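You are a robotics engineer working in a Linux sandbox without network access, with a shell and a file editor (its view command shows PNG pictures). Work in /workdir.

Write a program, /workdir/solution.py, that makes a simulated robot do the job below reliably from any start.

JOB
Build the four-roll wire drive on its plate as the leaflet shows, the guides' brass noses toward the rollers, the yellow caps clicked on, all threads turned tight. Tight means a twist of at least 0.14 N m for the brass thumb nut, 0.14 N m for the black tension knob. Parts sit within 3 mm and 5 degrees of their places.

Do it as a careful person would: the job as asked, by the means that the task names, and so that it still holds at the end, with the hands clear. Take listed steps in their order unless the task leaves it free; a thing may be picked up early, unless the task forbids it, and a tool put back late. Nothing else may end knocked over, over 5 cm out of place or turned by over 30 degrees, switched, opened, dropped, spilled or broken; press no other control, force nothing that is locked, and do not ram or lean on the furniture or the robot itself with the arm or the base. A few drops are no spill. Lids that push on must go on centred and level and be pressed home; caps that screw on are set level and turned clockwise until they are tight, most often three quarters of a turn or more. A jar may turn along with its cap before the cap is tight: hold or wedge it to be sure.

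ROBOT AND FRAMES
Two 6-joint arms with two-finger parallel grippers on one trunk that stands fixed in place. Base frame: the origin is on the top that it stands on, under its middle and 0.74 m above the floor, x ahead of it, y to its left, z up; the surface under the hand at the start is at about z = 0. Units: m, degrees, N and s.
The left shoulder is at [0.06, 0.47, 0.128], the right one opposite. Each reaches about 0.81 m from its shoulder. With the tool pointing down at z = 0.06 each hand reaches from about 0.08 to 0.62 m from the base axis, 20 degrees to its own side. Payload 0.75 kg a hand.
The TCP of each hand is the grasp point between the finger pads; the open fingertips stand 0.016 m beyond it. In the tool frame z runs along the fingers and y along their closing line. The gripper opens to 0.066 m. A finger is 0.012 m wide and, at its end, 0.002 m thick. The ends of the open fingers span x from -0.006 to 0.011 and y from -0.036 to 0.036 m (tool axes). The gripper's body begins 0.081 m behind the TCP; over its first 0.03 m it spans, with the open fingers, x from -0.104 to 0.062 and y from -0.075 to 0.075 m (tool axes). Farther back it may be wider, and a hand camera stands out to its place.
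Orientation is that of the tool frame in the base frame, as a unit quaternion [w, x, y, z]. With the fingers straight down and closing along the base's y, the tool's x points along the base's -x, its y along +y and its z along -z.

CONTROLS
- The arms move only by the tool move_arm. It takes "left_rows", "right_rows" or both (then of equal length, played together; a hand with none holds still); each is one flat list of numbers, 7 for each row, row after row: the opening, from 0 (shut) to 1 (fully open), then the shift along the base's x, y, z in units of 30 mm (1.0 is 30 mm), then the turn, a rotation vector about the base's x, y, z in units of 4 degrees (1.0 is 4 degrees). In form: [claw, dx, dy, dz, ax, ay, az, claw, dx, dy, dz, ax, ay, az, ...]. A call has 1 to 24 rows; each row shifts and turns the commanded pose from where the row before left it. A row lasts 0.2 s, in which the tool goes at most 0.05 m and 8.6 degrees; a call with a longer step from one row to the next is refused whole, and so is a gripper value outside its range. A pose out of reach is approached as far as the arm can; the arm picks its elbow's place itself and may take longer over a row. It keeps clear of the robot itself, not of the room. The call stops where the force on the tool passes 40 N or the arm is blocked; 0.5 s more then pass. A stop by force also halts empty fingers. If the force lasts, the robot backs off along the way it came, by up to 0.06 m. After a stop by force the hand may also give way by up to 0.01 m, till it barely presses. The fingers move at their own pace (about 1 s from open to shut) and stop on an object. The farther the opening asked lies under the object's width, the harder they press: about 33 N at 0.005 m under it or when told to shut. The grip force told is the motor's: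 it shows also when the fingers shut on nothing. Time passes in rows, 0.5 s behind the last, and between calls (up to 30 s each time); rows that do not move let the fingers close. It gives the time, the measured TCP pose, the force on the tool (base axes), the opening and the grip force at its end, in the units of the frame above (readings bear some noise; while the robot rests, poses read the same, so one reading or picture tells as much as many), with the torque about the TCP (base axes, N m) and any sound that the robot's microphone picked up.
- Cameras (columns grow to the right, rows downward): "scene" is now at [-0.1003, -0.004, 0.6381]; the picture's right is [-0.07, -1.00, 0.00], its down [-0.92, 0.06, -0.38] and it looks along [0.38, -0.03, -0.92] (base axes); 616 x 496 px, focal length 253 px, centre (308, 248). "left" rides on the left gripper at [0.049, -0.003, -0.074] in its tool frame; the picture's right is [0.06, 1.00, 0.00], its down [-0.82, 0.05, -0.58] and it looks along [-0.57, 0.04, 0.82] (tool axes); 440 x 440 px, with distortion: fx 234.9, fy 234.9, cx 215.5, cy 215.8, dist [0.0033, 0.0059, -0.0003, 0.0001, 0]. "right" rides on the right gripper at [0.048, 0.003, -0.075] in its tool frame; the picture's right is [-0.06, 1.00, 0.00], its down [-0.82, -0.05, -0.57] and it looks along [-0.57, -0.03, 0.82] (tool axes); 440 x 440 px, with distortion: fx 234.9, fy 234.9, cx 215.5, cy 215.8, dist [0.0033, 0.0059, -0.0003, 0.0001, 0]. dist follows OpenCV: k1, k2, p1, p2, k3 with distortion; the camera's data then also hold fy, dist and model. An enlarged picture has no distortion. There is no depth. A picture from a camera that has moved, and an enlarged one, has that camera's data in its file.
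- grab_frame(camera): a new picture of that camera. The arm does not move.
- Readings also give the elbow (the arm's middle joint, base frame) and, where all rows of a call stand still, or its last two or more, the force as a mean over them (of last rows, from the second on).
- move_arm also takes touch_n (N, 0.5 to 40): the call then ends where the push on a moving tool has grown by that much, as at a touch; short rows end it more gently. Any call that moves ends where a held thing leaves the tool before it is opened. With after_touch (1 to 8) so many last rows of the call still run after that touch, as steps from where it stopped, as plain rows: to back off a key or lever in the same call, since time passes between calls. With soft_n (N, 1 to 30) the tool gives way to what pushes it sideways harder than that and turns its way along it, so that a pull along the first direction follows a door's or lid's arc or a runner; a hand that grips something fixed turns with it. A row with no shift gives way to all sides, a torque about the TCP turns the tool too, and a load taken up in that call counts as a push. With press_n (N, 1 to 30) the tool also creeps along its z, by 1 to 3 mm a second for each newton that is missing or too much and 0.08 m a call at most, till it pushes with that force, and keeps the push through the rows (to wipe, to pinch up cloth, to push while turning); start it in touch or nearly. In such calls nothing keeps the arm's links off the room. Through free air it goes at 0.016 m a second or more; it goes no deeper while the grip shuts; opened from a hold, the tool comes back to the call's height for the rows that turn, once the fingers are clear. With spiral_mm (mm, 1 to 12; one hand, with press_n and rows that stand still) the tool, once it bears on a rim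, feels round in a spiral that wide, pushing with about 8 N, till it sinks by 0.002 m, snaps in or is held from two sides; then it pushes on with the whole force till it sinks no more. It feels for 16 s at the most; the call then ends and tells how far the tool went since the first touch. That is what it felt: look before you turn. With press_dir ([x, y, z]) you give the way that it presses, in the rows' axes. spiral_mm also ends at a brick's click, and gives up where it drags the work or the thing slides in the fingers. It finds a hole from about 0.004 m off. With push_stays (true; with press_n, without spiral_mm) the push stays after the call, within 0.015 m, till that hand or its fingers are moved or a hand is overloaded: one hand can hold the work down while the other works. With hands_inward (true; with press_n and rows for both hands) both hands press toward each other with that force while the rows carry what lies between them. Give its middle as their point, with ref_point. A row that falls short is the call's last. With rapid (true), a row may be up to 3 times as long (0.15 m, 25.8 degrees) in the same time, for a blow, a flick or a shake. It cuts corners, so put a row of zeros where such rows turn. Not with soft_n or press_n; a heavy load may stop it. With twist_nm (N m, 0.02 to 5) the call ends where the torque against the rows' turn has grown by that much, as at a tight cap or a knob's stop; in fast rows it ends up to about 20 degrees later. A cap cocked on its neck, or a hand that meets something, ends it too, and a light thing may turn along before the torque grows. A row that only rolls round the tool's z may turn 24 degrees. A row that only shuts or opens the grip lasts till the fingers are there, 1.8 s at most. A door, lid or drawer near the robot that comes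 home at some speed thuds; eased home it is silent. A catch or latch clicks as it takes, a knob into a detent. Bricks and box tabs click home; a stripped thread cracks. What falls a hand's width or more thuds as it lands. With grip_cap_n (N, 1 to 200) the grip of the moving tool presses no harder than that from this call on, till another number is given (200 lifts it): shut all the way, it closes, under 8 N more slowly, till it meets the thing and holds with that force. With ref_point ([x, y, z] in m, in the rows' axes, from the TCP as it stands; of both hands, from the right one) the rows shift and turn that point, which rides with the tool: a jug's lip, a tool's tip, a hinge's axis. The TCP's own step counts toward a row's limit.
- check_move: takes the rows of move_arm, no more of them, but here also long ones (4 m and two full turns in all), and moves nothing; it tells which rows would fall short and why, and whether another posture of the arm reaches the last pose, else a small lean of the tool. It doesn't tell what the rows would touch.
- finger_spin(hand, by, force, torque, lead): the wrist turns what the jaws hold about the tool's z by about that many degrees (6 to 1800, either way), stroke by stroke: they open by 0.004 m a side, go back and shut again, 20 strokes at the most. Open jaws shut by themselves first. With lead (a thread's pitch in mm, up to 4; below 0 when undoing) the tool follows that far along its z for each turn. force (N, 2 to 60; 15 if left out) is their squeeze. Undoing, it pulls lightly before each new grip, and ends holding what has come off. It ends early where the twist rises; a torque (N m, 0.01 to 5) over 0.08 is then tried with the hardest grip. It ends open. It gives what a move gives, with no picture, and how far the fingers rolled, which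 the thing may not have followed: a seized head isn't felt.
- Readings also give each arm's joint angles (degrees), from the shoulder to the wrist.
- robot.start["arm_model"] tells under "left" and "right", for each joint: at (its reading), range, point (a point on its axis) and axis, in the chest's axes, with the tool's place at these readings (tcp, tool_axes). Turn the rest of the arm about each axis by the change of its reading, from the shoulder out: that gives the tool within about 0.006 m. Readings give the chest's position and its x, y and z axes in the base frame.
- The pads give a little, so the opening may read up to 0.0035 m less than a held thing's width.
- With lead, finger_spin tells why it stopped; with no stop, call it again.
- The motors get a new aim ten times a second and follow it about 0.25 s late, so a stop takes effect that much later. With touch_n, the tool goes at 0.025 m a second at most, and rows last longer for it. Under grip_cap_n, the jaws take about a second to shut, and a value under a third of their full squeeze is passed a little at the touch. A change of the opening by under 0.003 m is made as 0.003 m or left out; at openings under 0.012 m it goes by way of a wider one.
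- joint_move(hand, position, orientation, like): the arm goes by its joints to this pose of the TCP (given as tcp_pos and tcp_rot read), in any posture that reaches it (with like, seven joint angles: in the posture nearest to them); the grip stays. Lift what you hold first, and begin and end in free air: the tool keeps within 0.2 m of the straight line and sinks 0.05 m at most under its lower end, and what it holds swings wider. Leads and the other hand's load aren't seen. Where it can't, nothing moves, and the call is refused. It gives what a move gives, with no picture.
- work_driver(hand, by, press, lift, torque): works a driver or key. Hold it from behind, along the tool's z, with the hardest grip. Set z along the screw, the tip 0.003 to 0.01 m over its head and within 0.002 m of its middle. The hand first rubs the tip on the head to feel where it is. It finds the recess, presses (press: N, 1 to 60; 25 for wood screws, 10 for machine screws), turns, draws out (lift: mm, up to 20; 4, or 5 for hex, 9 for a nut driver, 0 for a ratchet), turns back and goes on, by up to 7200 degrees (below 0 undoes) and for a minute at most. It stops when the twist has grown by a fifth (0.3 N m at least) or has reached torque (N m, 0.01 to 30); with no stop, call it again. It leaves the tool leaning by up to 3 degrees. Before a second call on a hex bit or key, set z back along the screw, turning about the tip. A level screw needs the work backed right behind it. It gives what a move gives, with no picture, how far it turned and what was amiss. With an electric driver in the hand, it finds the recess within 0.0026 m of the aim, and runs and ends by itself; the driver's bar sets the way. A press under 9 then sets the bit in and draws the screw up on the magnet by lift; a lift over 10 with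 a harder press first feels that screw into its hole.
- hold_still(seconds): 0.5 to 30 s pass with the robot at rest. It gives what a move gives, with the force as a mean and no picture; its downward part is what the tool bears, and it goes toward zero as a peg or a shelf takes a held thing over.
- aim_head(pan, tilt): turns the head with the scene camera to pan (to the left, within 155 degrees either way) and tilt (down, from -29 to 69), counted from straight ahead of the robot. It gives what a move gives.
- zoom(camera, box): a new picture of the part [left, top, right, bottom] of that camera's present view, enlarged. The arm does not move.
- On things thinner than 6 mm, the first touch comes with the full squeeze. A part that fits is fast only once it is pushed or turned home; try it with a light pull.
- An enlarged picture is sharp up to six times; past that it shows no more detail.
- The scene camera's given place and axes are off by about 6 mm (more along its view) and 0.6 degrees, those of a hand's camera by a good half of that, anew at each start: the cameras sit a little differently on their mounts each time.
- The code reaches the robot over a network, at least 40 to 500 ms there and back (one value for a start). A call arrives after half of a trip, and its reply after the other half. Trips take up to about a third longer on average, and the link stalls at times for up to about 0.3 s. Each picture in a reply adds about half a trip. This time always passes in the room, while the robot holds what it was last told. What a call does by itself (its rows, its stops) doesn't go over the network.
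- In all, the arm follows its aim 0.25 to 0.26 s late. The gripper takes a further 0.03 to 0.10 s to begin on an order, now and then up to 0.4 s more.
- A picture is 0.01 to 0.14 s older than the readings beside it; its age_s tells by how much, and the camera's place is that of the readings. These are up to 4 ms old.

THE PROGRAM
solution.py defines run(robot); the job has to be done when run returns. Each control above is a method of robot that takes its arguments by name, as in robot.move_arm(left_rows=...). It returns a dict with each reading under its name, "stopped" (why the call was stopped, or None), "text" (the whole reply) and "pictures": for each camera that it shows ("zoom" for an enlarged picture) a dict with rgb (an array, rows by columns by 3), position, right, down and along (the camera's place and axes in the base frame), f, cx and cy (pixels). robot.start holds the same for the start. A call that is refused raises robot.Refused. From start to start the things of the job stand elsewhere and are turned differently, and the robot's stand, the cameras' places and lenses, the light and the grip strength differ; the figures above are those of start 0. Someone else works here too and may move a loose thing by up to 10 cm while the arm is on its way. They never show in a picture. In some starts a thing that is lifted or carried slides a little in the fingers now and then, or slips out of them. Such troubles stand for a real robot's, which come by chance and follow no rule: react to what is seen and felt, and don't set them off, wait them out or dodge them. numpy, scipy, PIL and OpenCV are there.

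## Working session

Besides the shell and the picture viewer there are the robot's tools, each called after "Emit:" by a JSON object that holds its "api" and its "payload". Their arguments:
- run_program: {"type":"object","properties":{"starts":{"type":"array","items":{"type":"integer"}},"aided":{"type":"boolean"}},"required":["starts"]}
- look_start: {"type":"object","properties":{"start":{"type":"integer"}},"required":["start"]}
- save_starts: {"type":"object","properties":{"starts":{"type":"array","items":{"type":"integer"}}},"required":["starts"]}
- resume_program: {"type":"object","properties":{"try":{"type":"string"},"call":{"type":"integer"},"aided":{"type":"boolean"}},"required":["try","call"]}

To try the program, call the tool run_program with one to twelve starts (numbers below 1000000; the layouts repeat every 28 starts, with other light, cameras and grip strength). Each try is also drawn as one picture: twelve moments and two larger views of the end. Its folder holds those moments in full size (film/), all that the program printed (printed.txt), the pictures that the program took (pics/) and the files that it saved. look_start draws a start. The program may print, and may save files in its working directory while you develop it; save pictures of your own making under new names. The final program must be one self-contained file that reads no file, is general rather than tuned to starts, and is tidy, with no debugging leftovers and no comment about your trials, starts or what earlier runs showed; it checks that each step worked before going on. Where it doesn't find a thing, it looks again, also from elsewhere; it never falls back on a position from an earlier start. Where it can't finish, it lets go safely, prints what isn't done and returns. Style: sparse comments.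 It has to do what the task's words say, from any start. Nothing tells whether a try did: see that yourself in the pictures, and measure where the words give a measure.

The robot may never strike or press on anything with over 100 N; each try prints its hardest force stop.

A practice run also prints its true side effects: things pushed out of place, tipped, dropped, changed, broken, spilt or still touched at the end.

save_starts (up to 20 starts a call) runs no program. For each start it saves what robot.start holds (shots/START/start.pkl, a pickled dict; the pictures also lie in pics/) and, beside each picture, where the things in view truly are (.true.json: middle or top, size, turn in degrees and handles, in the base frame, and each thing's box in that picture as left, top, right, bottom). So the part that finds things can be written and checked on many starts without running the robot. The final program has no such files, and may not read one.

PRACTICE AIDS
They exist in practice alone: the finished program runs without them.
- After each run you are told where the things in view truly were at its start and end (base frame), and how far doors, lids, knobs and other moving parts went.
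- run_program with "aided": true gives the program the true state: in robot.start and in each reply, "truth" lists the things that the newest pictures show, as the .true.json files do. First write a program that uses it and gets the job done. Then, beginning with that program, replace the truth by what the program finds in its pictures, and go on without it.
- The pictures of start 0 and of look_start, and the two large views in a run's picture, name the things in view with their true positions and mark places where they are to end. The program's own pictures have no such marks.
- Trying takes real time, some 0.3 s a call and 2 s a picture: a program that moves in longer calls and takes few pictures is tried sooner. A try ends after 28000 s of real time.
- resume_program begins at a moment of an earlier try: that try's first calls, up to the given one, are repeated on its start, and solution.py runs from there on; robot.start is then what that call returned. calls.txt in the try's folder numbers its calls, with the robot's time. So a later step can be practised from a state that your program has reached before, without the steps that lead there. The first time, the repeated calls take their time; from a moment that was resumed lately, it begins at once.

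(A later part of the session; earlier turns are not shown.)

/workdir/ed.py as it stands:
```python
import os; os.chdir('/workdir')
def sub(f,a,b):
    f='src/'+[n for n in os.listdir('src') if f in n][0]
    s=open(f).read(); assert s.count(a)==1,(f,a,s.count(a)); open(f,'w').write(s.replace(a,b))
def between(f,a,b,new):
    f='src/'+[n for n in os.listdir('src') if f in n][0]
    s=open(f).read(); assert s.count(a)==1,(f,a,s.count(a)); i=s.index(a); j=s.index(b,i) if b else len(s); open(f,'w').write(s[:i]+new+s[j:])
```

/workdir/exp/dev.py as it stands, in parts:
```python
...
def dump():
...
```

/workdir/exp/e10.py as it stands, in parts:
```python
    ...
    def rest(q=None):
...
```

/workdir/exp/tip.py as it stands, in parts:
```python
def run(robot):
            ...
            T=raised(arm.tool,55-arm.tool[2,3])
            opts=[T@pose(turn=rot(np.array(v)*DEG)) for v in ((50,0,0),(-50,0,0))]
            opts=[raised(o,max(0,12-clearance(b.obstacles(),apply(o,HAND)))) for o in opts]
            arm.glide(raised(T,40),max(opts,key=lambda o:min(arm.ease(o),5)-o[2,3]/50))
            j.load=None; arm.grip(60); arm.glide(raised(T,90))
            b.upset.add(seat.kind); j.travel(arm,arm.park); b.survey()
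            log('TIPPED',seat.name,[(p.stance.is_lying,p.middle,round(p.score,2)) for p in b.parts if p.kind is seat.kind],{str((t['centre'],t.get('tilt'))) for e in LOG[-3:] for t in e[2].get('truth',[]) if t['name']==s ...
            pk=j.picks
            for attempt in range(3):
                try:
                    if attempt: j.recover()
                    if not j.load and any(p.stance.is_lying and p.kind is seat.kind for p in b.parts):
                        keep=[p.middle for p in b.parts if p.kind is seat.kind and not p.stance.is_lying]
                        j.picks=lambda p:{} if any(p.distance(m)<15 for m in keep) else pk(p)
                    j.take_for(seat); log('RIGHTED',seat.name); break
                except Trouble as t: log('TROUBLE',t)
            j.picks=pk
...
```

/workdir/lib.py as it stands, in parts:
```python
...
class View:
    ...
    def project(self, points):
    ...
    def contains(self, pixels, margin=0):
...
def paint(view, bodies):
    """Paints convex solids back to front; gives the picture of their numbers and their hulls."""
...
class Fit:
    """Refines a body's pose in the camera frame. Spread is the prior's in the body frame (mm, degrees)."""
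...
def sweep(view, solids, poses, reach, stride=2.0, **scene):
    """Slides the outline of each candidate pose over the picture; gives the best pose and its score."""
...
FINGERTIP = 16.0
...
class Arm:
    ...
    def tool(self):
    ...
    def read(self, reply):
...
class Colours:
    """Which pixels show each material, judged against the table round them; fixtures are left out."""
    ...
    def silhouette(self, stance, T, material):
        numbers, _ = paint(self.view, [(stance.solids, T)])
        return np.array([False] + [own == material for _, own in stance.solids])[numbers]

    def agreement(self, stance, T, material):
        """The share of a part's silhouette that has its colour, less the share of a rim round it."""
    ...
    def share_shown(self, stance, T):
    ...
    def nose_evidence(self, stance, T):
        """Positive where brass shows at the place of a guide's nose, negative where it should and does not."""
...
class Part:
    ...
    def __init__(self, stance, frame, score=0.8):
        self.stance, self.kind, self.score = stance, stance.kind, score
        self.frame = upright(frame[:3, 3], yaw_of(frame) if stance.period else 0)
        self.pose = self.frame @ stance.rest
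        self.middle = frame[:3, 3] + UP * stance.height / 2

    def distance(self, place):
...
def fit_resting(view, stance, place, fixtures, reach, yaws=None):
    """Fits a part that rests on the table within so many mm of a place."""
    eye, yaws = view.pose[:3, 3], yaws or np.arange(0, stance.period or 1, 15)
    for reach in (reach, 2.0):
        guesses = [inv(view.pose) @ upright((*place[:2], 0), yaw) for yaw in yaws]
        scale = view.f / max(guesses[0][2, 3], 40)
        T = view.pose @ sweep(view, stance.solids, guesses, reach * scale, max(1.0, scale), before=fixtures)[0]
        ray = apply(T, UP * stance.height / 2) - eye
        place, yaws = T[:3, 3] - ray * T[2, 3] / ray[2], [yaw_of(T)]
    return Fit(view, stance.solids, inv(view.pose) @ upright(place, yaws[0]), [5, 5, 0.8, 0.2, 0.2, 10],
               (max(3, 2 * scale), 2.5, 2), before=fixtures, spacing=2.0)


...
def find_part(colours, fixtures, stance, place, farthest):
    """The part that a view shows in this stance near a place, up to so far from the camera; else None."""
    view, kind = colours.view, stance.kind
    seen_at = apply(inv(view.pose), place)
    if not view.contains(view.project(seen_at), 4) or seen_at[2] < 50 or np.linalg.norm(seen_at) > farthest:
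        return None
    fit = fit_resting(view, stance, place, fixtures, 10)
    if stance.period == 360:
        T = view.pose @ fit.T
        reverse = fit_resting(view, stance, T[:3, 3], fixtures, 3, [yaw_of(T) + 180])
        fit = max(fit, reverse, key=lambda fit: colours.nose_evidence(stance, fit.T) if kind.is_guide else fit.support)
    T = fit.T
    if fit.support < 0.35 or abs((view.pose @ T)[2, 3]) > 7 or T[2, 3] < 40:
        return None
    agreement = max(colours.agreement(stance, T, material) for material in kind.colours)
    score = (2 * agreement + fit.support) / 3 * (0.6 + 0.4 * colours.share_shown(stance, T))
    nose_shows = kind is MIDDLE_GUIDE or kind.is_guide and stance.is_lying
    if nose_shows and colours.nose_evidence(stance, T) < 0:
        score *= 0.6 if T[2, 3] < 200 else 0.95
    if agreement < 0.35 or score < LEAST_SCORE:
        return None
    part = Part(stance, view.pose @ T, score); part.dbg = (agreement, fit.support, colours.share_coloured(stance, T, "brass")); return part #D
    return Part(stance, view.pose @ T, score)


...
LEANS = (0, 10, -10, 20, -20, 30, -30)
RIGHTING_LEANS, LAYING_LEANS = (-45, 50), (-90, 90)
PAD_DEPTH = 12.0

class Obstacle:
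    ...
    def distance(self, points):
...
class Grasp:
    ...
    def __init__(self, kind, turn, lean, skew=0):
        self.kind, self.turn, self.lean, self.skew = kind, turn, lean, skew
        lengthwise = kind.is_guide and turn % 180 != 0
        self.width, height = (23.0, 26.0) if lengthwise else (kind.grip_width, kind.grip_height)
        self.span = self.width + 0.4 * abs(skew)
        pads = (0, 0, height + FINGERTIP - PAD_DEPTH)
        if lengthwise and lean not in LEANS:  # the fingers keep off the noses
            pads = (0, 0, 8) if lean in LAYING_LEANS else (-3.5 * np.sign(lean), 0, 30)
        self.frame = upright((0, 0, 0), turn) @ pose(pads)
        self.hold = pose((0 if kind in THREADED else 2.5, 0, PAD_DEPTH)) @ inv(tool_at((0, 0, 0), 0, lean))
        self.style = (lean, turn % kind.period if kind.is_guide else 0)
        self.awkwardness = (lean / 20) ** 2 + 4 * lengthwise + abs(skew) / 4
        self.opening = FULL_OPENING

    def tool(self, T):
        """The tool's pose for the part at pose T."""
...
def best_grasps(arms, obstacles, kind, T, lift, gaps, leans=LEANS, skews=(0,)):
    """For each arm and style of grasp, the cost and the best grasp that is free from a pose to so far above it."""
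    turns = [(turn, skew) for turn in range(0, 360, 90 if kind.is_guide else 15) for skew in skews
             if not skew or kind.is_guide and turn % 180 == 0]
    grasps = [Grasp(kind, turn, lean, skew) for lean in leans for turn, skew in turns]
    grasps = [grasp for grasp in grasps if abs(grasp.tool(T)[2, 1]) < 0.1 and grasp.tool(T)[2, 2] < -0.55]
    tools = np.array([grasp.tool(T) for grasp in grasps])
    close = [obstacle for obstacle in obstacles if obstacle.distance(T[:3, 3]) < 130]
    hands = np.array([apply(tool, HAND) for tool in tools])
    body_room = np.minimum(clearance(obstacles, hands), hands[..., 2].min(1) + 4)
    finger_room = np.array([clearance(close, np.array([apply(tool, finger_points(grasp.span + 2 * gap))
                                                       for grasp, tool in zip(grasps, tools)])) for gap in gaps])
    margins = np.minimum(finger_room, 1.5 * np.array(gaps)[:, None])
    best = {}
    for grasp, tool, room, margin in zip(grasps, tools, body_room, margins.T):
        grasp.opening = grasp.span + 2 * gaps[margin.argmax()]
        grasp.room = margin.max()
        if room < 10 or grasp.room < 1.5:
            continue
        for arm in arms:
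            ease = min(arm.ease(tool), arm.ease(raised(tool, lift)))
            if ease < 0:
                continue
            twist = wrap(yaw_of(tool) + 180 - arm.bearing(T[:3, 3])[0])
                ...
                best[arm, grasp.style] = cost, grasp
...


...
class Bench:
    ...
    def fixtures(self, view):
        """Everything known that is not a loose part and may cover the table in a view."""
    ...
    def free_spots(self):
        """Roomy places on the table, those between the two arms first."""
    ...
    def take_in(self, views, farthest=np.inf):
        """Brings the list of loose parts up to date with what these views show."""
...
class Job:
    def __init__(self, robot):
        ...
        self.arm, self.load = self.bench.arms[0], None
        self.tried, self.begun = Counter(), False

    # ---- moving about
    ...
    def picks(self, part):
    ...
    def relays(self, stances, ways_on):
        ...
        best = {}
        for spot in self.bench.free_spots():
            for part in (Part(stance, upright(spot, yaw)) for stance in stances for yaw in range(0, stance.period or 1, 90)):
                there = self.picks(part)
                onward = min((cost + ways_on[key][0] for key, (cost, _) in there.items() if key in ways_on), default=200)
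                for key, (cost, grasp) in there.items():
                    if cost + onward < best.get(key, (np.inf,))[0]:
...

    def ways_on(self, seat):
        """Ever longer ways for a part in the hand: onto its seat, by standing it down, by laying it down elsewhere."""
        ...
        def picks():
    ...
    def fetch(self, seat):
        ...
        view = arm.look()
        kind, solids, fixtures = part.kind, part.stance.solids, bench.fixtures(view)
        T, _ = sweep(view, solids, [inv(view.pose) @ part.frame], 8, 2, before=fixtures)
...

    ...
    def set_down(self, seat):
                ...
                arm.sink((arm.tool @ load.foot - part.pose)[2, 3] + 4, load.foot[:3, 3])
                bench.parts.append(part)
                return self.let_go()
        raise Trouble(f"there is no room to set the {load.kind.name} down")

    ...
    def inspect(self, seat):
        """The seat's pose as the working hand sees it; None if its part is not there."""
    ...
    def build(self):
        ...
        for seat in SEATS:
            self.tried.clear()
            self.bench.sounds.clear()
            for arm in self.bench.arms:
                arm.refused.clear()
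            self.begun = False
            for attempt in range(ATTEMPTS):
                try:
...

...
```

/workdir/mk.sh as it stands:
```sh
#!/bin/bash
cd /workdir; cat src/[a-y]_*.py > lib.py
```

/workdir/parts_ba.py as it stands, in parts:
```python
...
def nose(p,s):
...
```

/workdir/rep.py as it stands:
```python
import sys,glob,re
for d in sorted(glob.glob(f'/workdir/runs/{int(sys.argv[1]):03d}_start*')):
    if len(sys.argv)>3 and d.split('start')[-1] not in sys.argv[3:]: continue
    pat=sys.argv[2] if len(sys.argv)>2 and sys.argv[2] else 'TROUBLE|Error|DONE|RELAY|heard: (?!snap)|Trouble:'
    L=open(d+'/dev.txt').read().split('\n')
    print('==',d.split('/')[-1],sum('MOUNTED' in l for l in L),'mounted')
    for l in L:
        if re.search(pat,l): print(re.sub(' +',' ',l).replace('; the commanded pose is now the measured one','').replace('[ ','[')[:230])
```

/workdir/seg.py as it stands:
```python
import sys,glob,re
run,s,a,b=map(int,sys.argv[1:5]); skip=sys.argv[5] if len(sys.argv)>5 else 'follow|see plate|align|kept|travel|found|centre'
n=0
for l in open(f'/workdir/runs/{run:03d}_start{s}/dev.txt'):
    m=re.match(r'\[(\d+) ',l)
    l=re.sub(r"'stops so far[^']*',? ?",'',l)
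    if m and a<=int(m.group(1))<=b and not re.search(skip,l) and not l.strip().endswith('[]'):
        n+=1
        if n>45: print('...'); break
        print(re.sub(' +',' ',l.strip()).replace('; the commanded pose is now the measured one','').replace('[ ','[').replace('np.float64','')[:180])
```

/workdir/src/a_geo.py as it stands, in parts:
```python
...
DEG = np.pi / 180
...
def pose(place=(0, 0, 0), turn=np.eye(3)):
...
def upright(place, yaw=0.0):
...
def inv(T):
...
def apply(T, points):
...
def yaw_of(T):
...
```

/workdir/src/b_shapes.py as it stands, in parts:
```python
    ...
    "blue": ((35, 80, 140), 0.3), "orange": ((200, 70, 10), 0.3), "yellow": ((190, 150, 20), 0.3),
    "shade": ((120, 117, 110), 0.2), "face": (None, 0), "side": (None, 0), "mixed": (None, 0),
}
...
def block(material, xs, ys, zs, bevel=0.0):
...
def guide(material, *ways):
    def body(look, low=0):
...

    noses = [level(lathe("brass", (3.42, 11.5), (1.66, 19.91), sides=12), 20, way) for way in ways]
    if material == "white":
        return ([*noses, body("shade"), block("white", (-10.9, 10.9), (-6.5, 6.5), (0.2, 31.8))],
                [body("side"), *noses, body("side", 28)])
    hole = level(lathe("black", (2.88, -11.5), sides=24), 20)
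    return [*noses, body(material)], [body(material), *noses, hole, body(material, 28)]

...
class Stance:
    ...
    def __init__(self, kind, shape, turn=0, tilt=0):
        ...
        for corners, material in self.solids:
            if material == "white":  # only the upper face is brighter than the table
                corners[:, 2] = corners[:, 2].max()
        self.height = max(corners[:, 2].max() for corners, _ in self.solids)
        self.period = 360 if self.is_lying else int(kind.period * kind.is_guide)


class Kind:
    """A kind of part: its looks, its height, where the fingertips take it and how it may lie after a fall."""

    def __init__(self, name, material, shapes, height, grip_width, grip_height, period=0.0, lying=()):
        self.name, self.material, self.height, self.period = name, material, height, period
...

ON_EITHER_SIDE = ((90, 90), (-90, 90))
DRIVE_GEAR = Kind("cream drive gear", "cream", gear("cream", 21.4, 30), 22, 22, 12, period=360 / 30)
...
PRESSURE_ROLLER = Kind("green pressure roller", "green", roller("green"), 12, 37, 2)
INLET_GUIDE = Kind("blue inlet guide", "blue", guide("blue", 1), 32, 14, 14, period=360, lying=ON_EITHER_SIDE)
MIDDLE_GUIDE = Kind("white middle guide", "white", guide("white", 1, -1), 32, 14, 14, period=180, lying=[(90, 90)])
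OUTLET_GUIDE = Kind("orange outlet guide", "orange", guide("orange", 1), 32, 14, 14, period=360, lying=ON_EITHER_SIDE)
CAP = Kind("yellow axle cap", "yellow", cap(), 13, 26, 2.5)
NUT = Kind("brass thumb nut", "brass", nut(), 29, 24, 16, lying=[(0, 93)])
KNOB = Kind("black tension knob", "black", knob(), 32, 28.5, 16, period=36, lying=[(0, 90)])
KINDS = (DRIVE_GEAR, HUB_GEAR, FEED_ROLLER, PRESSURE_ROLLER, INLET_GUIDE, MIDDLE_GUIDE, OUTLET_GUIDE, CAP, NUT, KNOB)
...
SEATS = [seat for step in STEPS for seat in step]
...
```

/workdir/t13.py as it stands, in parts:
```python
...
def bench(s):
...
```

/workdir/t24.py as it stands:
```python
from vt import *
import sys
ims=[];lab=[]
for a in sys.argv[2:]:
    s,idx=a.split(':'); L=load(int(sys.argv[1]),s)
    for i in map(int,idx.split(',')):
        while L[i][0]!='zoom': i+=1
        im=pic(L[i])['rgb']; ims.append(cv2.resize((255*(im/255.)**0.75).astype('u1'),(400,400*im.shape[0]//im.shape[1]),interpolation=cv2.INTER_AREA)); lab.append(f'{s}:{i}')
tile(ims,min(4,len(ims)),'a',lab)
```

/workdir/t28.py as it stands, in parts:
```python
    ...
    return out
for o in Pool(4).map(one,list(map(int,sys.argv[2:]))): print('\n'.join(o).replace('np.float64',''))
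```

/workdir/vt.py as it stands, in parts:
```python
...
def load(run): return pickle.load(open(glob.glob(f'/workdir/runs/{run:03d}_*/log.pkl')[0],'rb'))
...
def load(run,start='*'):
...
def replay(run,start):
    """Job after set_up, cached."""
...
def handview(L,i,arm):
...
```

```bash
cd /workdir; python rep.py 19 'TROUBLE|Error|DONE|RELAY|TIPPED|RIGHTED|UNSEEN|REFUSED' | sed 's/np.float64//g; s/array//g' | cut -c1-190 | head -100
```

```text
== 019_start12 0 mounted
[41 0] TIPPED white middle guide (middle) [] {'([0.12, 0.187, 0.019], 131)'}
[80 0] TROUBLE no white middle guide was found within reach
[121 0] TROUBLE no white middle guide was found within reach
[149 0] UNSEEN white middle guide [121.44 186.24 -0.03] 0.54
[188 0] TROUBLE no white middle guide was found within reach
[204 0] TIPPED blue inlet guide (left) [(False, ([186.46, 98.28, 16. ]), (0.96))] {'([0.191, 0.102, 0.016], 0)'}
[219 0] RIGHTED blue inlet guide (left)
[219 0] RELAY left [210. 90. 16.] False 0 10
[243 0] TIPPED brass thumb nut (front left) [(False, ([260.22, -274.15, 14.47]), (0.88)), (False, ([49.44, -351.91, 14.48]), (0.78))] {'([0.257, -0.274, 0.015], 0)', '([0.046, -0.349, 0.015]
[252 0] RIGHTED brass thumb nut (front left)
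[252 0] RELAY right [135. -150. 14.5] False 75 0
[274 0] TIPPED black tension knob (left) [(False, ([99.77, 319.19, 15.99]), (0.97)), (True, ([424.85, -234.07, 13.65]), (0.8))] set()
[281 619] RELAY right [120. -225. 13.7] True 180 90
[282 624] TROUBLE the right arm did not get there: stopped in row 5 (right hand): the held thing left the tool
[298 659] RELAY right [180. 210. 16.] False 105 50
[315 0] RIGHTED black tension knob (left)
[315 0] RELAY left [240. 165. 16.] False 300 0
[335 737] TROUBLE outer the right arm did not get there: out of reach
[337 739] DONE
== 019_start3 0 mounted
[42 0] TIPPED white middle guide (middle) [(False, ([257.54, 289.58, 15.99]), (0.58))] {'([0.251, 0.287, 0.019], 131)'}
[44 0] UNSEEN white middle guide [257.54 289.58 -0.01] 0.58
[98 0] TROUBLE the hand did not get over the white middle guide
[160 0] TROUBLE the hand did not get over the white middle guide
[222 0] TROUBLE the hand did not get over the white middle guide
[240 0] TIPPED blue inlet guide (left) [(False, ([107.1 , 199.53, 15.99]), (0.81))] {'([0.1, 0.199, 0.016], 90)'}
[249 0] RELAY left [195. 195. 16.] False 0 0
[264 0] RELAY left [150. 165. 16.] False 0 -10
[281 0] RIGHTED blue inlet guide (left)
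[281 0] RELAY left [195. 195. 16.] False 0 10
[282 597] TROUBLE outer the left arm did not get there: stopped in row 10 (left hand): the held thing left the tool
[304 0] TIPPED brass thumb nut (front left) [(True, ([466.59, -290.13, 13.47]), (0.85)), (True, ([269.04, -270.68, 13.48]), (0.85))] {'([0.257, -0.272, 0.013], 93)', '([0.454, -0.293, 0.015]
[311 652] RELAY right [120. 195. 14.5] False 60 50
[331 0] RIGHTED brass thumb nut (front left)
[331 0] RELAY left [120. 195. 14.5] False 285 0
[355 0] TIPPED black tension knob (left) [(False, ([310.47, -335.59, 15.97]), (0.91)), (True, ([52.07, 247.97, 13.77]), (0.82))] set()
[364 756] RELAY left [90. 150. 16.] False 180 -45
[382 0] RIGHTED black tension knob (left)
[382 0] RELAY left [150. 150. 16.] False 330 0
[404 0] TIPPED orange outlet guide (right) [(True, ([153.89, 271.73, 6.63]), (0.89))] {'([0.147, 0.275, 0.007], 90)'}
[412 856] RELAY left [150. -195. 6.69] True 270 -45
[430 894] RELAY left [165. -195. 6.69] True 270 -45
[447 927] RELAY left [150. -195. 6.69] True 270 -45
[464 958] RELAY left [150. -195. 6.69] True 270 -45
[471 971] TROUBLE no grasp suits the orange outlet guide (right)
[485 994] RELAY left [150. -195. 6.69] True 270 -45
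[502 1025] RELAY left [165. -195. 6.69] True 270 -45
[519 1058] RELAY left [150. -195. 6.69] True 270 -45
[523 1068] TROUBLE the left arm did not get there: stopped in row 4 (left hand): the held thing left the tool
[539 1105] RELAY right [150. -195. 6.69] True 90 90
[556 1150] RELAY right [210. -195. 16.] False 270 -45
[558 1160] TROUBLE the right arm did not get there: stopped in row 12 (right hand): the held thing left the tool
[558 1160] RELAY right [210. -195. 16.] False 270 -45
[560 0] TROUBLE outer the orange outlet guide is not in the fingers
[567 0] DONE
== 019_start6 0 mounted
[44 0] TIPPED white middle guide (middle) [] {'([0.356, 0.411, 0.016], 180)'}
[71 0] RIGHTED white middle guide (middle)
[71 0] RELAY left [270. 135. 16.] False 180 10
[93 0] TIPPED blue inlet guide (left) [(True, ([202.79, 151.22, 6.65]), (0.9))] set()
[101 201] RELAY left [195. 195. 6.69] True 270 90
[116 241] RELAY left [195. 195. 16.] False 90 -45
[131 0] RIGHTED blue inlet guide (left)
[131 0] RELAY left [195. 195. 16.] False 0 -10
[157 0] TIPPED brass thumb nut (front left) [(False, ([63.03, -125.96, 14.53]), (0.89)), (True, ([522.92, -212.59, 13.48]), (0.82))] set()
[327 0] TROUBLE the hand did not get over the brass thumb nut
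[385 0] TROUBLE no brass thumb nut was found within reach
[426 0] TROUBLE no brass thumb nut was found within reach
[442 0] TIPPED black tension knob (left) [(False, ([152.53, 298.38, 15.98]), (0.94)), (True, ([460.05, -373.55, 13.68]), (0.93))] set()
[452 0] RELAY right [180. -90. 16.] False 60 0
[472 0] RIGHTED black tension knob (left)
[472 0] RELAY left [225. 120. 16.] False 330 0
[499 0] TIPPED orange outlet guide (right) [(False, ([475.32, 204.74, 16. ]), (0.67))] set()
[508 0] RIGHTED orange outlet guide (right)
[508 0] RELAY left [180. -90. 16.] False 180 20
[515 1249] DONE
== 019_start8 0 mounted
[41 0] TIPPED white middle guide (middle) [(False, ([442.55, 347.7 , 16.02]), (0.9))] {'([0.447, 0.346, 0.016], 0)'}
[49 0] RIGHTED white middle guide (middle)
[49 0] RELAY left [180. 135. 16.] False 180 0
[50 92] TROUBLE outer the left arm did not get there: stopped in row 5 (left hand): the held thing left the tool
[73 0] TIPPED blue inlet guide (left) [(True, ([371.16, 250.18, 6.7 ]), (0.89))] {'([0.378, 0.25, 0.007], 90)'}
[82 155] RELAY left [180. 135. 6.69] True 270 90
[99 199] RELAY left [180. 135. 16.] False 90 -45
[116 0] RIGHTED blue inlet guide (left)
[116 0] RELAY left [180. 135. 16.] False 180 0
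[117 243] TROUBLE outer the left arm did not get there: stopped in row 22 (left hand): the held thing left the tool
[142 0] TIPPED brass thumb nut (front left) [(False, ([306.39, -120.24, 14.45]), (0.9)), (False, ([387.83, -92.59, 14.45]), (0.89))] {'([0.309, -0.122, 0.015], 0)', '([0.39, -0.095, 0.015], 
[151 0] RELAY right [180. 75. 14.5] False 75 10
[168 0] RIGHTED brass thumb nut (front left)
[168 0] RELAY left [120. 165. 14.5] False 300 0
[190 0] TIPPED black tension knob (left) [(True, ([355.81, 487.27, 13.73]), (0.96)), (False, ([177.14, -277.73, 15.99]), (0.93))] set()
[203 0] RIGHTED black tension knob (left)
[203 0] RELAY left [180. 75. 16.] False 285 0
[226 0] TIPPED orange outlet guide (right) [(True, ([166.79, 334.45, 6.67]), (0.85))] {'([0.172, 0.329, 0.007], 90)'}
[238 494] RELAY left [255. -90. 16.] False 90 -45
[257 0] RIGHTED orange outlet guide (right)
[257 0] RELAY right [195. -105. 16.] False 0 0
[264 554] DONE
```

```bash
cd /workdir; grep -E "plan|found brass|UNSEEN" runs/019_start6/dev.txt | awk -F'[][ ]' '$2>150 && $2<215' | cut -c1-140 | head -14; python seg.py 19 3 240 282 'follow|see plate|align|kept|travel|centre|found [^b]|found bla|found bra' | head -24;  python t24.py 19 3:44,244,246 6:66,68,503,505 12:149
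```

```text
[157 0]    found brass thumb nut  [  63.03 -125.96    0.03] 0 0.89 [0.86 0.95 0.86]
[157 0]    found brass thumb nut LYING [ 522.92 -212.59   -0.04] 164 0.82 [0.76 1.   0.75]
[161 0]    found brass thumb nut  [  63.13 -125.79    0.03] 0 0.9 [0.86 0.98 0.86]
[161 0]    found brass thumb nut LYING [ 522.92 -212.58   -0.05] 164 0.83 [0.76 1.   0.76]
[166 0]    found brass thumb nut LYING [ 522.72 -212.07   -0.02] 164 0.73 [0.86 0.97 0.86]
[172 0]    found brass thumb nut  [  62.51 -124.54   -0.07] 0 0.92 [0.89 1.   0.89]
[172 0]    found brass thumb nut  [ 217.71 -103.68   -0.05] 0 0.87 [0.89 0.85 0.89]
[172 0] plan brass thumb nut (front left) right [ 217.71 -103.68   -0.05] pick 0 0 11.7 40.0
[178 0]    found brass thumb nut  [  63.08 -125.93    0.03] 0 0.9 [0.86 0.98 0.86]
[178 0]    found brass thumb nut LYING [ 522.82 -212.58   -0.04] 164 0.82 [0.76 1.   0.76]
[183 0]    found brass thumb nut LYING [ 522.93 -212.59   -0.02] 164 0.77 [0.89 1.   0.89]
[189 0]    found brass thumb nut  [  62.86 -124.18   -0.05] 0 0.92 [0.88 1.   0.88]
[189 0]    found brass thumb nut  [ 218.41 -103.48   -0.06] 0 0.87 [0.88 0.85 0.89]
[189 0] plan brass thumb nut (front left) right [ 218.41 -103.48   -0.06] pick 0 0 11.05 40.0
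[240 0] found blue inlet guide [107.1 199.53 -0.01] -149 0.81 [0.79 0.84 0. ]
[240 0] TIPPED blue inlet guide (left) [(False, array([107.1 , 199.53, 15.99]), (0.81))] {'([0.1, 0.199, 0.016], 90)'}
[240 0] plan blue inlet guide (left) left [107.1 199.53 -0.01] pick 0 0 12.0 30.0
[243 0] found blue inlet guide [104.1 197.92 -0.34] -147 0.75 [0.72 0.82 0. ]
[243 0] plan blue inlet guide (left) left [104.1 197.92 -0.34] pick 0 0 12.0 30.0
[245 0] at part 0.42 0.86 [105.31 198.25 -1.83] [1.21 0.34 -1.49]
[247 535] gripped 12.9 32.4
[249 0] hold 1 0.62 171 [4.39 -0.34 -5.98 -0.52 -0.36 -0.19] width 12.9
[249 0] RELAY left [195. 195. 16.] False 0 0
[252 0] hold 1 0.66 181 [5.71 -0.37 -6.95 -0.86 -5.26 -0.33] width 12.9
[256 552] plan blue inlet guide (left) left [195. 195. 0.] pick 0 -10 12.0 30.0
[258 0] found blue inlet guide [194.86 200.67 -0.3 ] -88 0.72 [0.74 0.67 0. ]
[258 0] plan blue inlet guide (left) left [194.86 200.67 -0.3 ] pick 0 -10 12.0 30.0
[260 0] at part 0.72 0.88 [194.77 201.64 -2.02] [-0.09 0.97 -1.72]
[262 560] gripped 12.9 33.0
[264 0] hold 7 0.55 157 [-2.42 -0.25 -7.01 -0.45 -3.97 0.11] width 12.9
[264 0] RELAY left [150. 165. 16.] False 0 -10
[271 576] plan blue inlet guide (left) left [150. 165. 0.] pick 0 10 12.0 30.0
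[273 0] found blue inlet guide [150.57 170.26 -0.31] -88 0.72 [0.76 0.64 0. ]
[273 0] plan blue inlet guide (left) left [150.57 170.26 -0.31] pick 0 10 12.0 30.0
[275 0] at part 0.76 0.82 [151.03 170.29 -0.38] [0.46 0.03 -0.07]
[279 588] gripped 12.5 32.7
[281 0] hold 1 0.59 174 [0.14 -0.11 0.72 0.12 -2.07 -0.59] width 12.5
[281 0] RIGHTED blue inlet guide (left)
```

View /workdir/v/a.png

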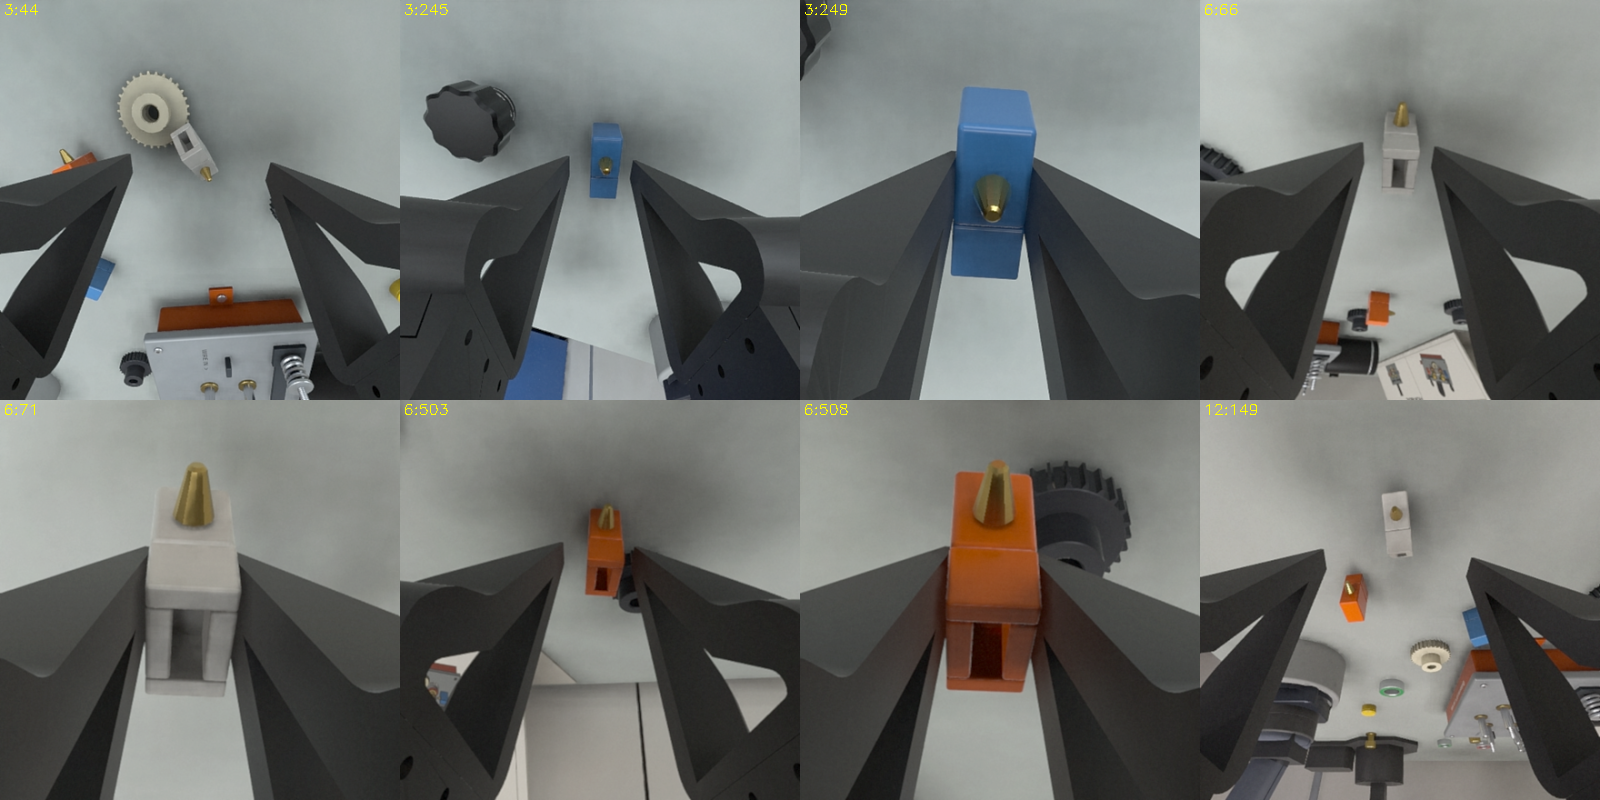

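```bash
cd /workdir; cat > e4.py <<'E'
from ed import *
sub('shapes','''    if material == "white":
        return ([*noses, body("shade"),''','''    slot = block("side", (-7.6, 7.6), (-3, 3), (0, 0))
    if material == "white":
        return ([slot, *noses, body("shade"),''')
sub('shapes','return [*noses, body(material)], [body','return [slot, *noses, body(material)], [body')
sub('shapes','''            if material == "white":  # only the upper face is brighter than the table
                corners[:, 2] = corners[:, 2].max()
''','''            if material == "white":  # only the upper face is brighter than the table
                corners[corners[:, 2] < np.median(corners[:, 2])] = corners[corners[:, 2].argmax()]
''')
sub('shapes','''int(kind.period * kind.is_guide)
''','''int(kind.period * kind.is_guide)
        self.period *= tilt != 180 or kind.is_guide

    def seen(self, T):
        """The solids back to front, for a camera that sees the frame at T."""
        return sorted(self.solids, key=lambda solid: -np.linalg.norm(apply(T, solid[0].mean(0))) * self.kind.is_guide)
''')
sub('shapes','ON_EITHER_SIDE = ((90, 90), (-90, 90))','''# Turns and tilts of a fallen guide: on its side, on its head, on a nose and either edge; with one nose, two more.
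TWO_NOSED = [(90, 90), (0, 180), (180, 131), (180, 63)]
ONE_NOSED = TWO_NOSED + [(-90, 90), (0, 90)]
''')
s=open('src/b_shapes.py').read().replace('lying=ON_EITHER_SIDE','lying=ONE_NOSED').replace('lying=[(90, 90)]','lying=TWO_NOSED').replace('[(0, 93)]','[(0, 93), (0, 180)]').replace('lying=[(0, 90)]','lying=[(0, 90), (0, 180)]'); open('src/b_shapes.py','w').write(s)
sub('detect','''        numbers, _ = paint(self.view, [(stance.solids, T)])
        return np.array([False] + [own == material for _, own in stance.solids])[numbers]''','''        solids = stance.seen(T)
        return np.array([False] + [own == material for _, own in solids])[paint(self.view, [(solids, T)])[0]]''')
sub('detect','''    return Fit(view, stance.solids, inv(view.pose) @ upright(place, yaws[0]), [5, 5, 0.8, 0.2, 0.2, 10],
               (max(3, 2 * scale), 2.5, 2), before=fixtures, spacing=2.0)''','''    T = inv(view.pose) @ upright(place, yaws[0])
    return Fit(view, stance.seen(T), T, [5, 5, 0.8, 0.2, 0.2, 10], (max(3, 2 * scale), 2.5, 2), before=fixtures, spacing=2.0)''')
E
python e4.py; ./mk.sh; cat > t31.py <<'E'
# stance hypotheses on aided runs
from vt import *
import sys
from multiprocessing import Pool
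def one(a):
    run,s=a; L,j=replay(run,s); b=j.bench; out=[]; seen=Counter()
    for i,(n,k,r) in enumerate(L):
        if i<27 or n!='zoom' or k['camera']=='scene' or k['box'][2]-k['box'][0]<440: continue
        arm=[a for a in b.arms if a.side==k['camera']][0]; v=None
        for t in r['truth']:
            kind=[q for q in KINDS if q.name==t['name'] and q.lying]
            if not kind or t['centre'][2]>0.021: continue
            kind=kind[0]; c=np.array(t['centre'])*1e3
            if v is None: v=handview(L,i,arm); fx=b.fixtures(v); col=Colours(v,fx)
            p=apply(inv(v.pose),c)
            if arm.width<60 or np.linalg.norm(p)>190 or p[2]<50 or not v.contains(v.project(p),30) or col.share_shown(kind.standing,inv(v.pose)@upright((*c[:2],0)))<0.85: continue
            key=(kind.name,tuple(c.round()),tuple((v.pose[:3,3]/40).round())); seen[key]+=1
            if seen[key]>1: continue
            H=[]
            for q,st in enumerate([kind.standing]+kind.lying):
                f=fit_resting(v,st,c,fx,10); F=[f]
                if st.period==360: T=v.pose@f.T; F.append(fit_resting(v,st,T[:3,3],fx,3,[yaw_of(T)+180]))
                for f in F:
                    sc=v.f/f.T[2,3]; nose=col.silhouette(st,f.T,'brass')&col.open; whole=cv2.dilate((paint(v,[(st.solids,f.T)])[0]>0).astype('u1'),None,iterations=int(8*sc))>0
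                    m=col.masks['brass']; T=v.pose@f.T
                    H.append((q,np.arccos(st.rest[2,2])/DEG,st.height/2,yaw_of(T),f.support,f.count/sc,col.agreement(st,f.T,kind.material),col.agreement(st,f.T,'brass'),m[nose].sum()/sc**2,nose.sum()/sc**2,m[whole].sum()/sc**2,T[2,3]))
            out.append((f'{run}.{s}:{i}',kind.name,t['tilt'],c[2],t['yaw'],np.array(H)))
    return out
R=sum(Pool(4).map(one,[tuple(map(int,a.split('.'))) for a in sys.argv[1:]]),[])
pickle.dump(R,open('hyp.pkl','wb')); print(len(R),Counter((r[1][:5],r[2],r[3]) for r in R))
E
time python t31.py 19.3 19.6 19.8 19.12 | sed 's/np.float64//g'
cat > t32.py <<'E'
import pickle,numpy as np
np.set_printoptions(suppress=True,precision=2,linewidth=220)
R=pickle.load(open('hyp.pkl','rb'))
def ev(name,fn,show=False):
    bad=0; M=[]
    for tag,kind,tilt,z,yaw,H in R:
        g='guide' in kind
        m=fn(H,g,'white' in kind); right=(abs(H[:,1]-tilt)<8)&(abs(H[:,2]-z)<3)
        if not right.any(): continue
        M.append(m[right].max()-m[~right].max())
        if M[-1]<0:
            bad+=1
            if show: print(tag,kind,tilt,'\n  R',H[right][m[right].argmax()],'\n  W',H[m.argmax()])
    print(name,bad,len(M),np.percentile(M,[0,5,10,25,50]))
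dice=lambda H:(2*H[:,8]+15)/(H[:,9]+H[:,10]+15)
ag=lambda H,w:np.maximum(H[:,6],H[:,7]*w)
ev('old',lambda H,g,w:(2*ag(H,w)+H[:,4])/3)
ev('sup',lambda H,g,w:H[:,4])
ev('sup+ag',lambda H,g,w:(H[:,4]+H[:,6])/2)
ev('sup+ag+dice',lambda H,g,w:(H[:,4]+H[:,6]+0.5*g*dice(H))/2)
ev('sup+ag+dice+count',lambda H,g,w:(H[:,4]+H[:,6]+0.5*g*dice(H)+H[:,5]/100)/2,1)
ev('sup+ag+count',lambda H,g,w:(H[:,4]+H[:,6]+H[:,5]/100)/2)
E
python t32.py | head -40
```

```text
56 Counter({('brass', 0, (15.0)): 13, ('orang', 90, (7.0)): 9, ('orang', 0, (16.0)): 8, ('blue ', 0, (16.0)): 7, ('white', 131, (19.0)): 6, ('white', 0, (16.0)): 5, ('blue ', 90, (16.0)): 4, ('blue ', 90, (7.0)): 2, ('brass', 93, (13.0)): 1, ('white', 180, (16.0)): 1})
old 2 56 [-0.06  0.03  0.04  0.1   0.2 ]
sup 2 56 [-0.12  0.08  0.12  0.17  0.31]
sup+ag 3 56 [-0.21  0.04  0.06  0.12  0.23]
sup+ag+dice 3 56 [-0.23 -0.    0.06  0.15  0.26]
19.12:149 white middle guide 131 
  R [  3.   131.    18.67  97.4    0.56  27.53   0.36   0.     0.    67.58  42.54  -0.19] 
  W [ 4.   63.   18.6  95.36  0.66 41.63  0.28  0.    0.   59.14 42.64  0.02]
19.12:309 white middle guide 131 
  R [  3.   131.    18.67 101.05   0.58  33.72   0.07   0.     0.    78.04  56.69  -0.38] 
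  W [ 4.   63.   18.6  91.61  0.7  48.72  0.38 -0.03  0.   70.3  55.83 -0.18]
sup+ag+dice+count 2 56 [-0.29  0.03  0.12  0.23  0.37]
sup+ag+count 3 56 [-0.29  0.09  0.13  0.2   0.33]
real	0m43.943s
user	1m10.364s
sys	0m1.248s
```

```bash
cd /workdir; cat > e5.py <<'E'
from ed import *
sub('detect','''        T = view.pose @ sweep(view, stance.solids, guesses, reach * scale, max(1.0, scale), before=fixtures)[0]
''','''        swept = [sweep(view, stance.seen(T), [T], reach * scale, max(1.0, scale), before=fixtures) for T in guesses]
        T = view.pose @ max(swept, key=lambda result: result[1])[0]
''')
E
python e5.py; ./mk.sh; python t31.py 19.3 19.6 19.8 19.12 >/dev/null; python t32.py | head; sed -i 's/body("shade"),/body("side"),/' lib.py;  python t31.py 19.3 19.6 19.8 19.12 >/dev/null; python t32.py | head; ./mk.sh
```

```text
old 0 56 [0.04 0.04 0.06 0.12 0.2 ]
sup 2 56 [-0.14  0.1   0.13  0.18  0.3 ]
sup+ag 2 56 [-0.37  0.06  0.07  0.12  0.22]
sup+ag+dice 2 56 [-0.22  0.03  0.08  0.17  0.26]
19.12:149 white middle guide 131 
  R [  3.   131.    18.67  97.19   0.56  28.11   0.36   0.     0.    66.87  42.52  -0.16] 
  W [ 4.   63.   18.6  95.32  0.65 41.05  0.28  0.    0.   58.81 42.65  0.01]
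19.12:309 white middle guide 131 
  R [   3.    131.     18.67 -109.4     0.44   15.13   -0.04    0.69   51.5    72.85   54.89   -0.09] 
  W [   4.     63.     18.6  -105.03    0.58   19.86    0.56    0.      0.      0.     55.26   -0.02]
old 0 56 [0.02 0.03 0.06 0.12 0.2 ]
sup 0 56 [0.07 0.1  0.12 0.2  0.31]
sup+ag 1 56 [-0.09  0.04  0.06  0.13  0.22]
sup+ag+dice 1 56 [-0.03  0.07  0.08  0.13  0.26]
sup+ag+dice+count 0 56 [0.04 0.12 0.15 0.26 0.36]
sup+ag+count 0 56 [0.08 0.11 0.13 0.22 0.32]
```

```bash
cd /workdir; cat > e6.py <<'E'
from ed import *
sub('shapes','body("shade"),','body("side"),')
sub('shapes','''    "shade": ((120, 117, 110), 0.2), "face"''','''    "face"''')
sub('detect','colours.nose_evidence(stance, T) < 0','colours.nose_evidence(stance, T) <= 0')
sub('grasp','(-45, 50), (-90, 90)','(-45, 50), (-70, 70, -90, 90, -110, 110, -130, 135)')
between('grasp','        self.width, height =','        self.frame = upright','''        self.width, pads = 23.0 if lengthwise else kind.grip_width, (0, 0, kind.grip_height + FINGERTIP - PAD_DEPTH)
        if lengthwise and abs(lean) < 60:  # above the noses
            pads = (-3.5 * np.sign(lean) * (lean in RIGHTING_LEANS), 0, 30)
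        elif lengthwise or abs(lean) > 120:  # by the foot
            self.width, pads = FOOT_WIDTHS.get(kind, self.width), (0, 0, 3 if kind is NUT else 6)
        self.span = self.width + 0.4 * abs(skew)
''')
sub('grasp','PAD_DEPTH = 12.0','FOOT_WIDTHS = {NUT: 27.0, KNOB: 19.5}\nPAD_DEPTH = 12.0')
sub('grasp','self.awkwardness = (lean / 20) ** 2 +','self.awkwardness = min(5, (lean / 20) ** 2) +')
sub('grasp','''    tools = np.array([grasp.tool(T) for grasp in grasps])
''','''    if not grasps:
        return {}
    tools = np.array([grasp.tool(T) for grasp in grasps])
''')
sub('job','''        for spot in self.bench.free_spots():
            for part in (Part(stance, upright(spot, yaw)) for stance in stances for yaw in range(0, stance.period or 1, 90)):
                there = self.picks(part)
                onward = min((cost + ways_on[key][0] for key, (cost, _) in there.items() if key in ways_on), default=200)
''','''        for spot in self.bench.free_spots()[::2 if len(stances) > 2 else 1]:
            for part in (Part(stance, upright(spot, yaw)) for stance in stances for yaw in range(0, stance.period or 1, 45)):
                there = self.picks(part)
                onward = min((cost + ways_on[key][0] for key, (cost, _) in there.items() if key in ways_on), default=200)
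                onward += 6 * sum(part.distance(earlier.middle) < 40 for earlier in self.relayed)
''')
sub('job','''                bench.parts.append(part)
''','''                bench.parts.append(part)
                self.relayed.append(part)
''')
sub('job','''        self.tried, self.begun = Counter(), False
''','''        self.tried, self.relayed, self.begun = Counter(), [], False
''')
sub('job','''            self.tried.clear()
''','''            self.tried, self.relayed, self.begun = Counter(), [], False
''')
sub('job','''            self.begun = False
            for attempt''','''            for attempt''')
sub('job','kind, solids, fixtures = part.kind, part.stance.solids, bench.fixtures(view)','kind, solids, fixtures = part.kind, part.stance.seen(inv(view.pose) @ part.frame), bench.fixtures(view)')
E
python e6.py; ./mk.sh; cat > t28.py <<'E'
# recorded runs: survey, hover finds and white-guide inspection with the present code
from vt import *
import re,sys,time
from multiprocessing import Pool
def one(a):
    RUN,s=a; L,j=replay(RUN,s); b=j.bench; out=[]; k=0
    out.append(f'{a} survey {len(b.parts)} '+str([(p.kind.name[:9],round(p.score,2)) for p in b.parts if p.score<0.72 or p.kind is MIDDLE_GUIDE]))
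    for l in open(f'runs/{RUN:03d}_start{s}/dev.txt'):
        if 'MOUNTED' in l: k+=1
        m=re.match(r'\[(\d+) \d+\] plan (.*\)) (\w+) \[(.*?)\]',l)
        if m: target=np.array(m.group(4).split(),float)
        m=re.match(r'\[(\d+) \d+\] INSPECT (white|green.*right)',l)
        if m:
            i=int(m.group(1)); j.arm=[a for a in b.arms if a.side==L[i][1]['camera']][0]; b.mounted=SEATS[:9]; handview(L,i,j.arm); j.robot.i=i-1
            lib.log=lambda *a: a[0]=='INSPECT' and out.__setitem__(0,out[0]+f' {m.group(2)[:5]} {a[2]:.2f}'); j.inspect(SEATS[9]); lib.log=lambda *a:None
        m=re.match(r'\[(\d+) \d+\] at part ([\d.]+)',l)
        if not m or float(m.group(2))<0.3: continue
        i=int(m.group(1)); kind=SEATS[k].kind
        arm=[a for a in b.arms if a.side==L[i][1]['camera']][0]
        b.mounted=SEATS[:k]; v=handview(L,i-2,arm)
        b.parts=[Part(kind.standing,upright(target),0.5)]; F=[p for p in b.take_in([v],230) if p.distance(target)<20]
        if not F or F[0].score<0.7: out.append(f'   {s}:{i} {kind.name} {[(round(p.score,2),np.array(p.dbg)) for p in F]}')
    return out
for o in Pool(4).map(one,[tuple(map(int,a.split('.'))) for a in sys.argv[1:]]): print('\n'.join(o).replace('np.float64',''))
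E
time python t28.py 17.4 17.5 17.7 17.12 16.2 19.3 19.6 19.8 2>&1 | grep -v "^   \(3\|6\|8\):" | head -40
```

```text
(17, 4) survey 18 [('white mid', (0.84))] green 0.21 white 0.82
(17, 5) survey 18 [('white mid', (0.82))] green 0.11 white 0.81
(17, 7) survey 20 [('white mid', (0.91)), ('black ten', (0.5)), ('black ten', (0.5))] green 0.11 white 0.70
(17, 12) survey 18 [('white mid', (0.91))] green 0.28 white 0.89
   12:85 black hub gear [((0.64), array([0.62, 0.69, 0.  ]))]
(16, 2) survey 18 [('white mid', (0.81))] green 0.20 white 0.80
   2:149 black hub gear [((0.53), array([0.51, 0.57, 0.  ]))]
(19, 3) survey 18 [('white mid', (0.86))]
(19, 6) survey 18 [('white mid', (0.87))]
(19, 8) survey 18 [('white mid', (0.87))]
real	0m38.396s
user	1m14.079s
sys	0m1.837s
```

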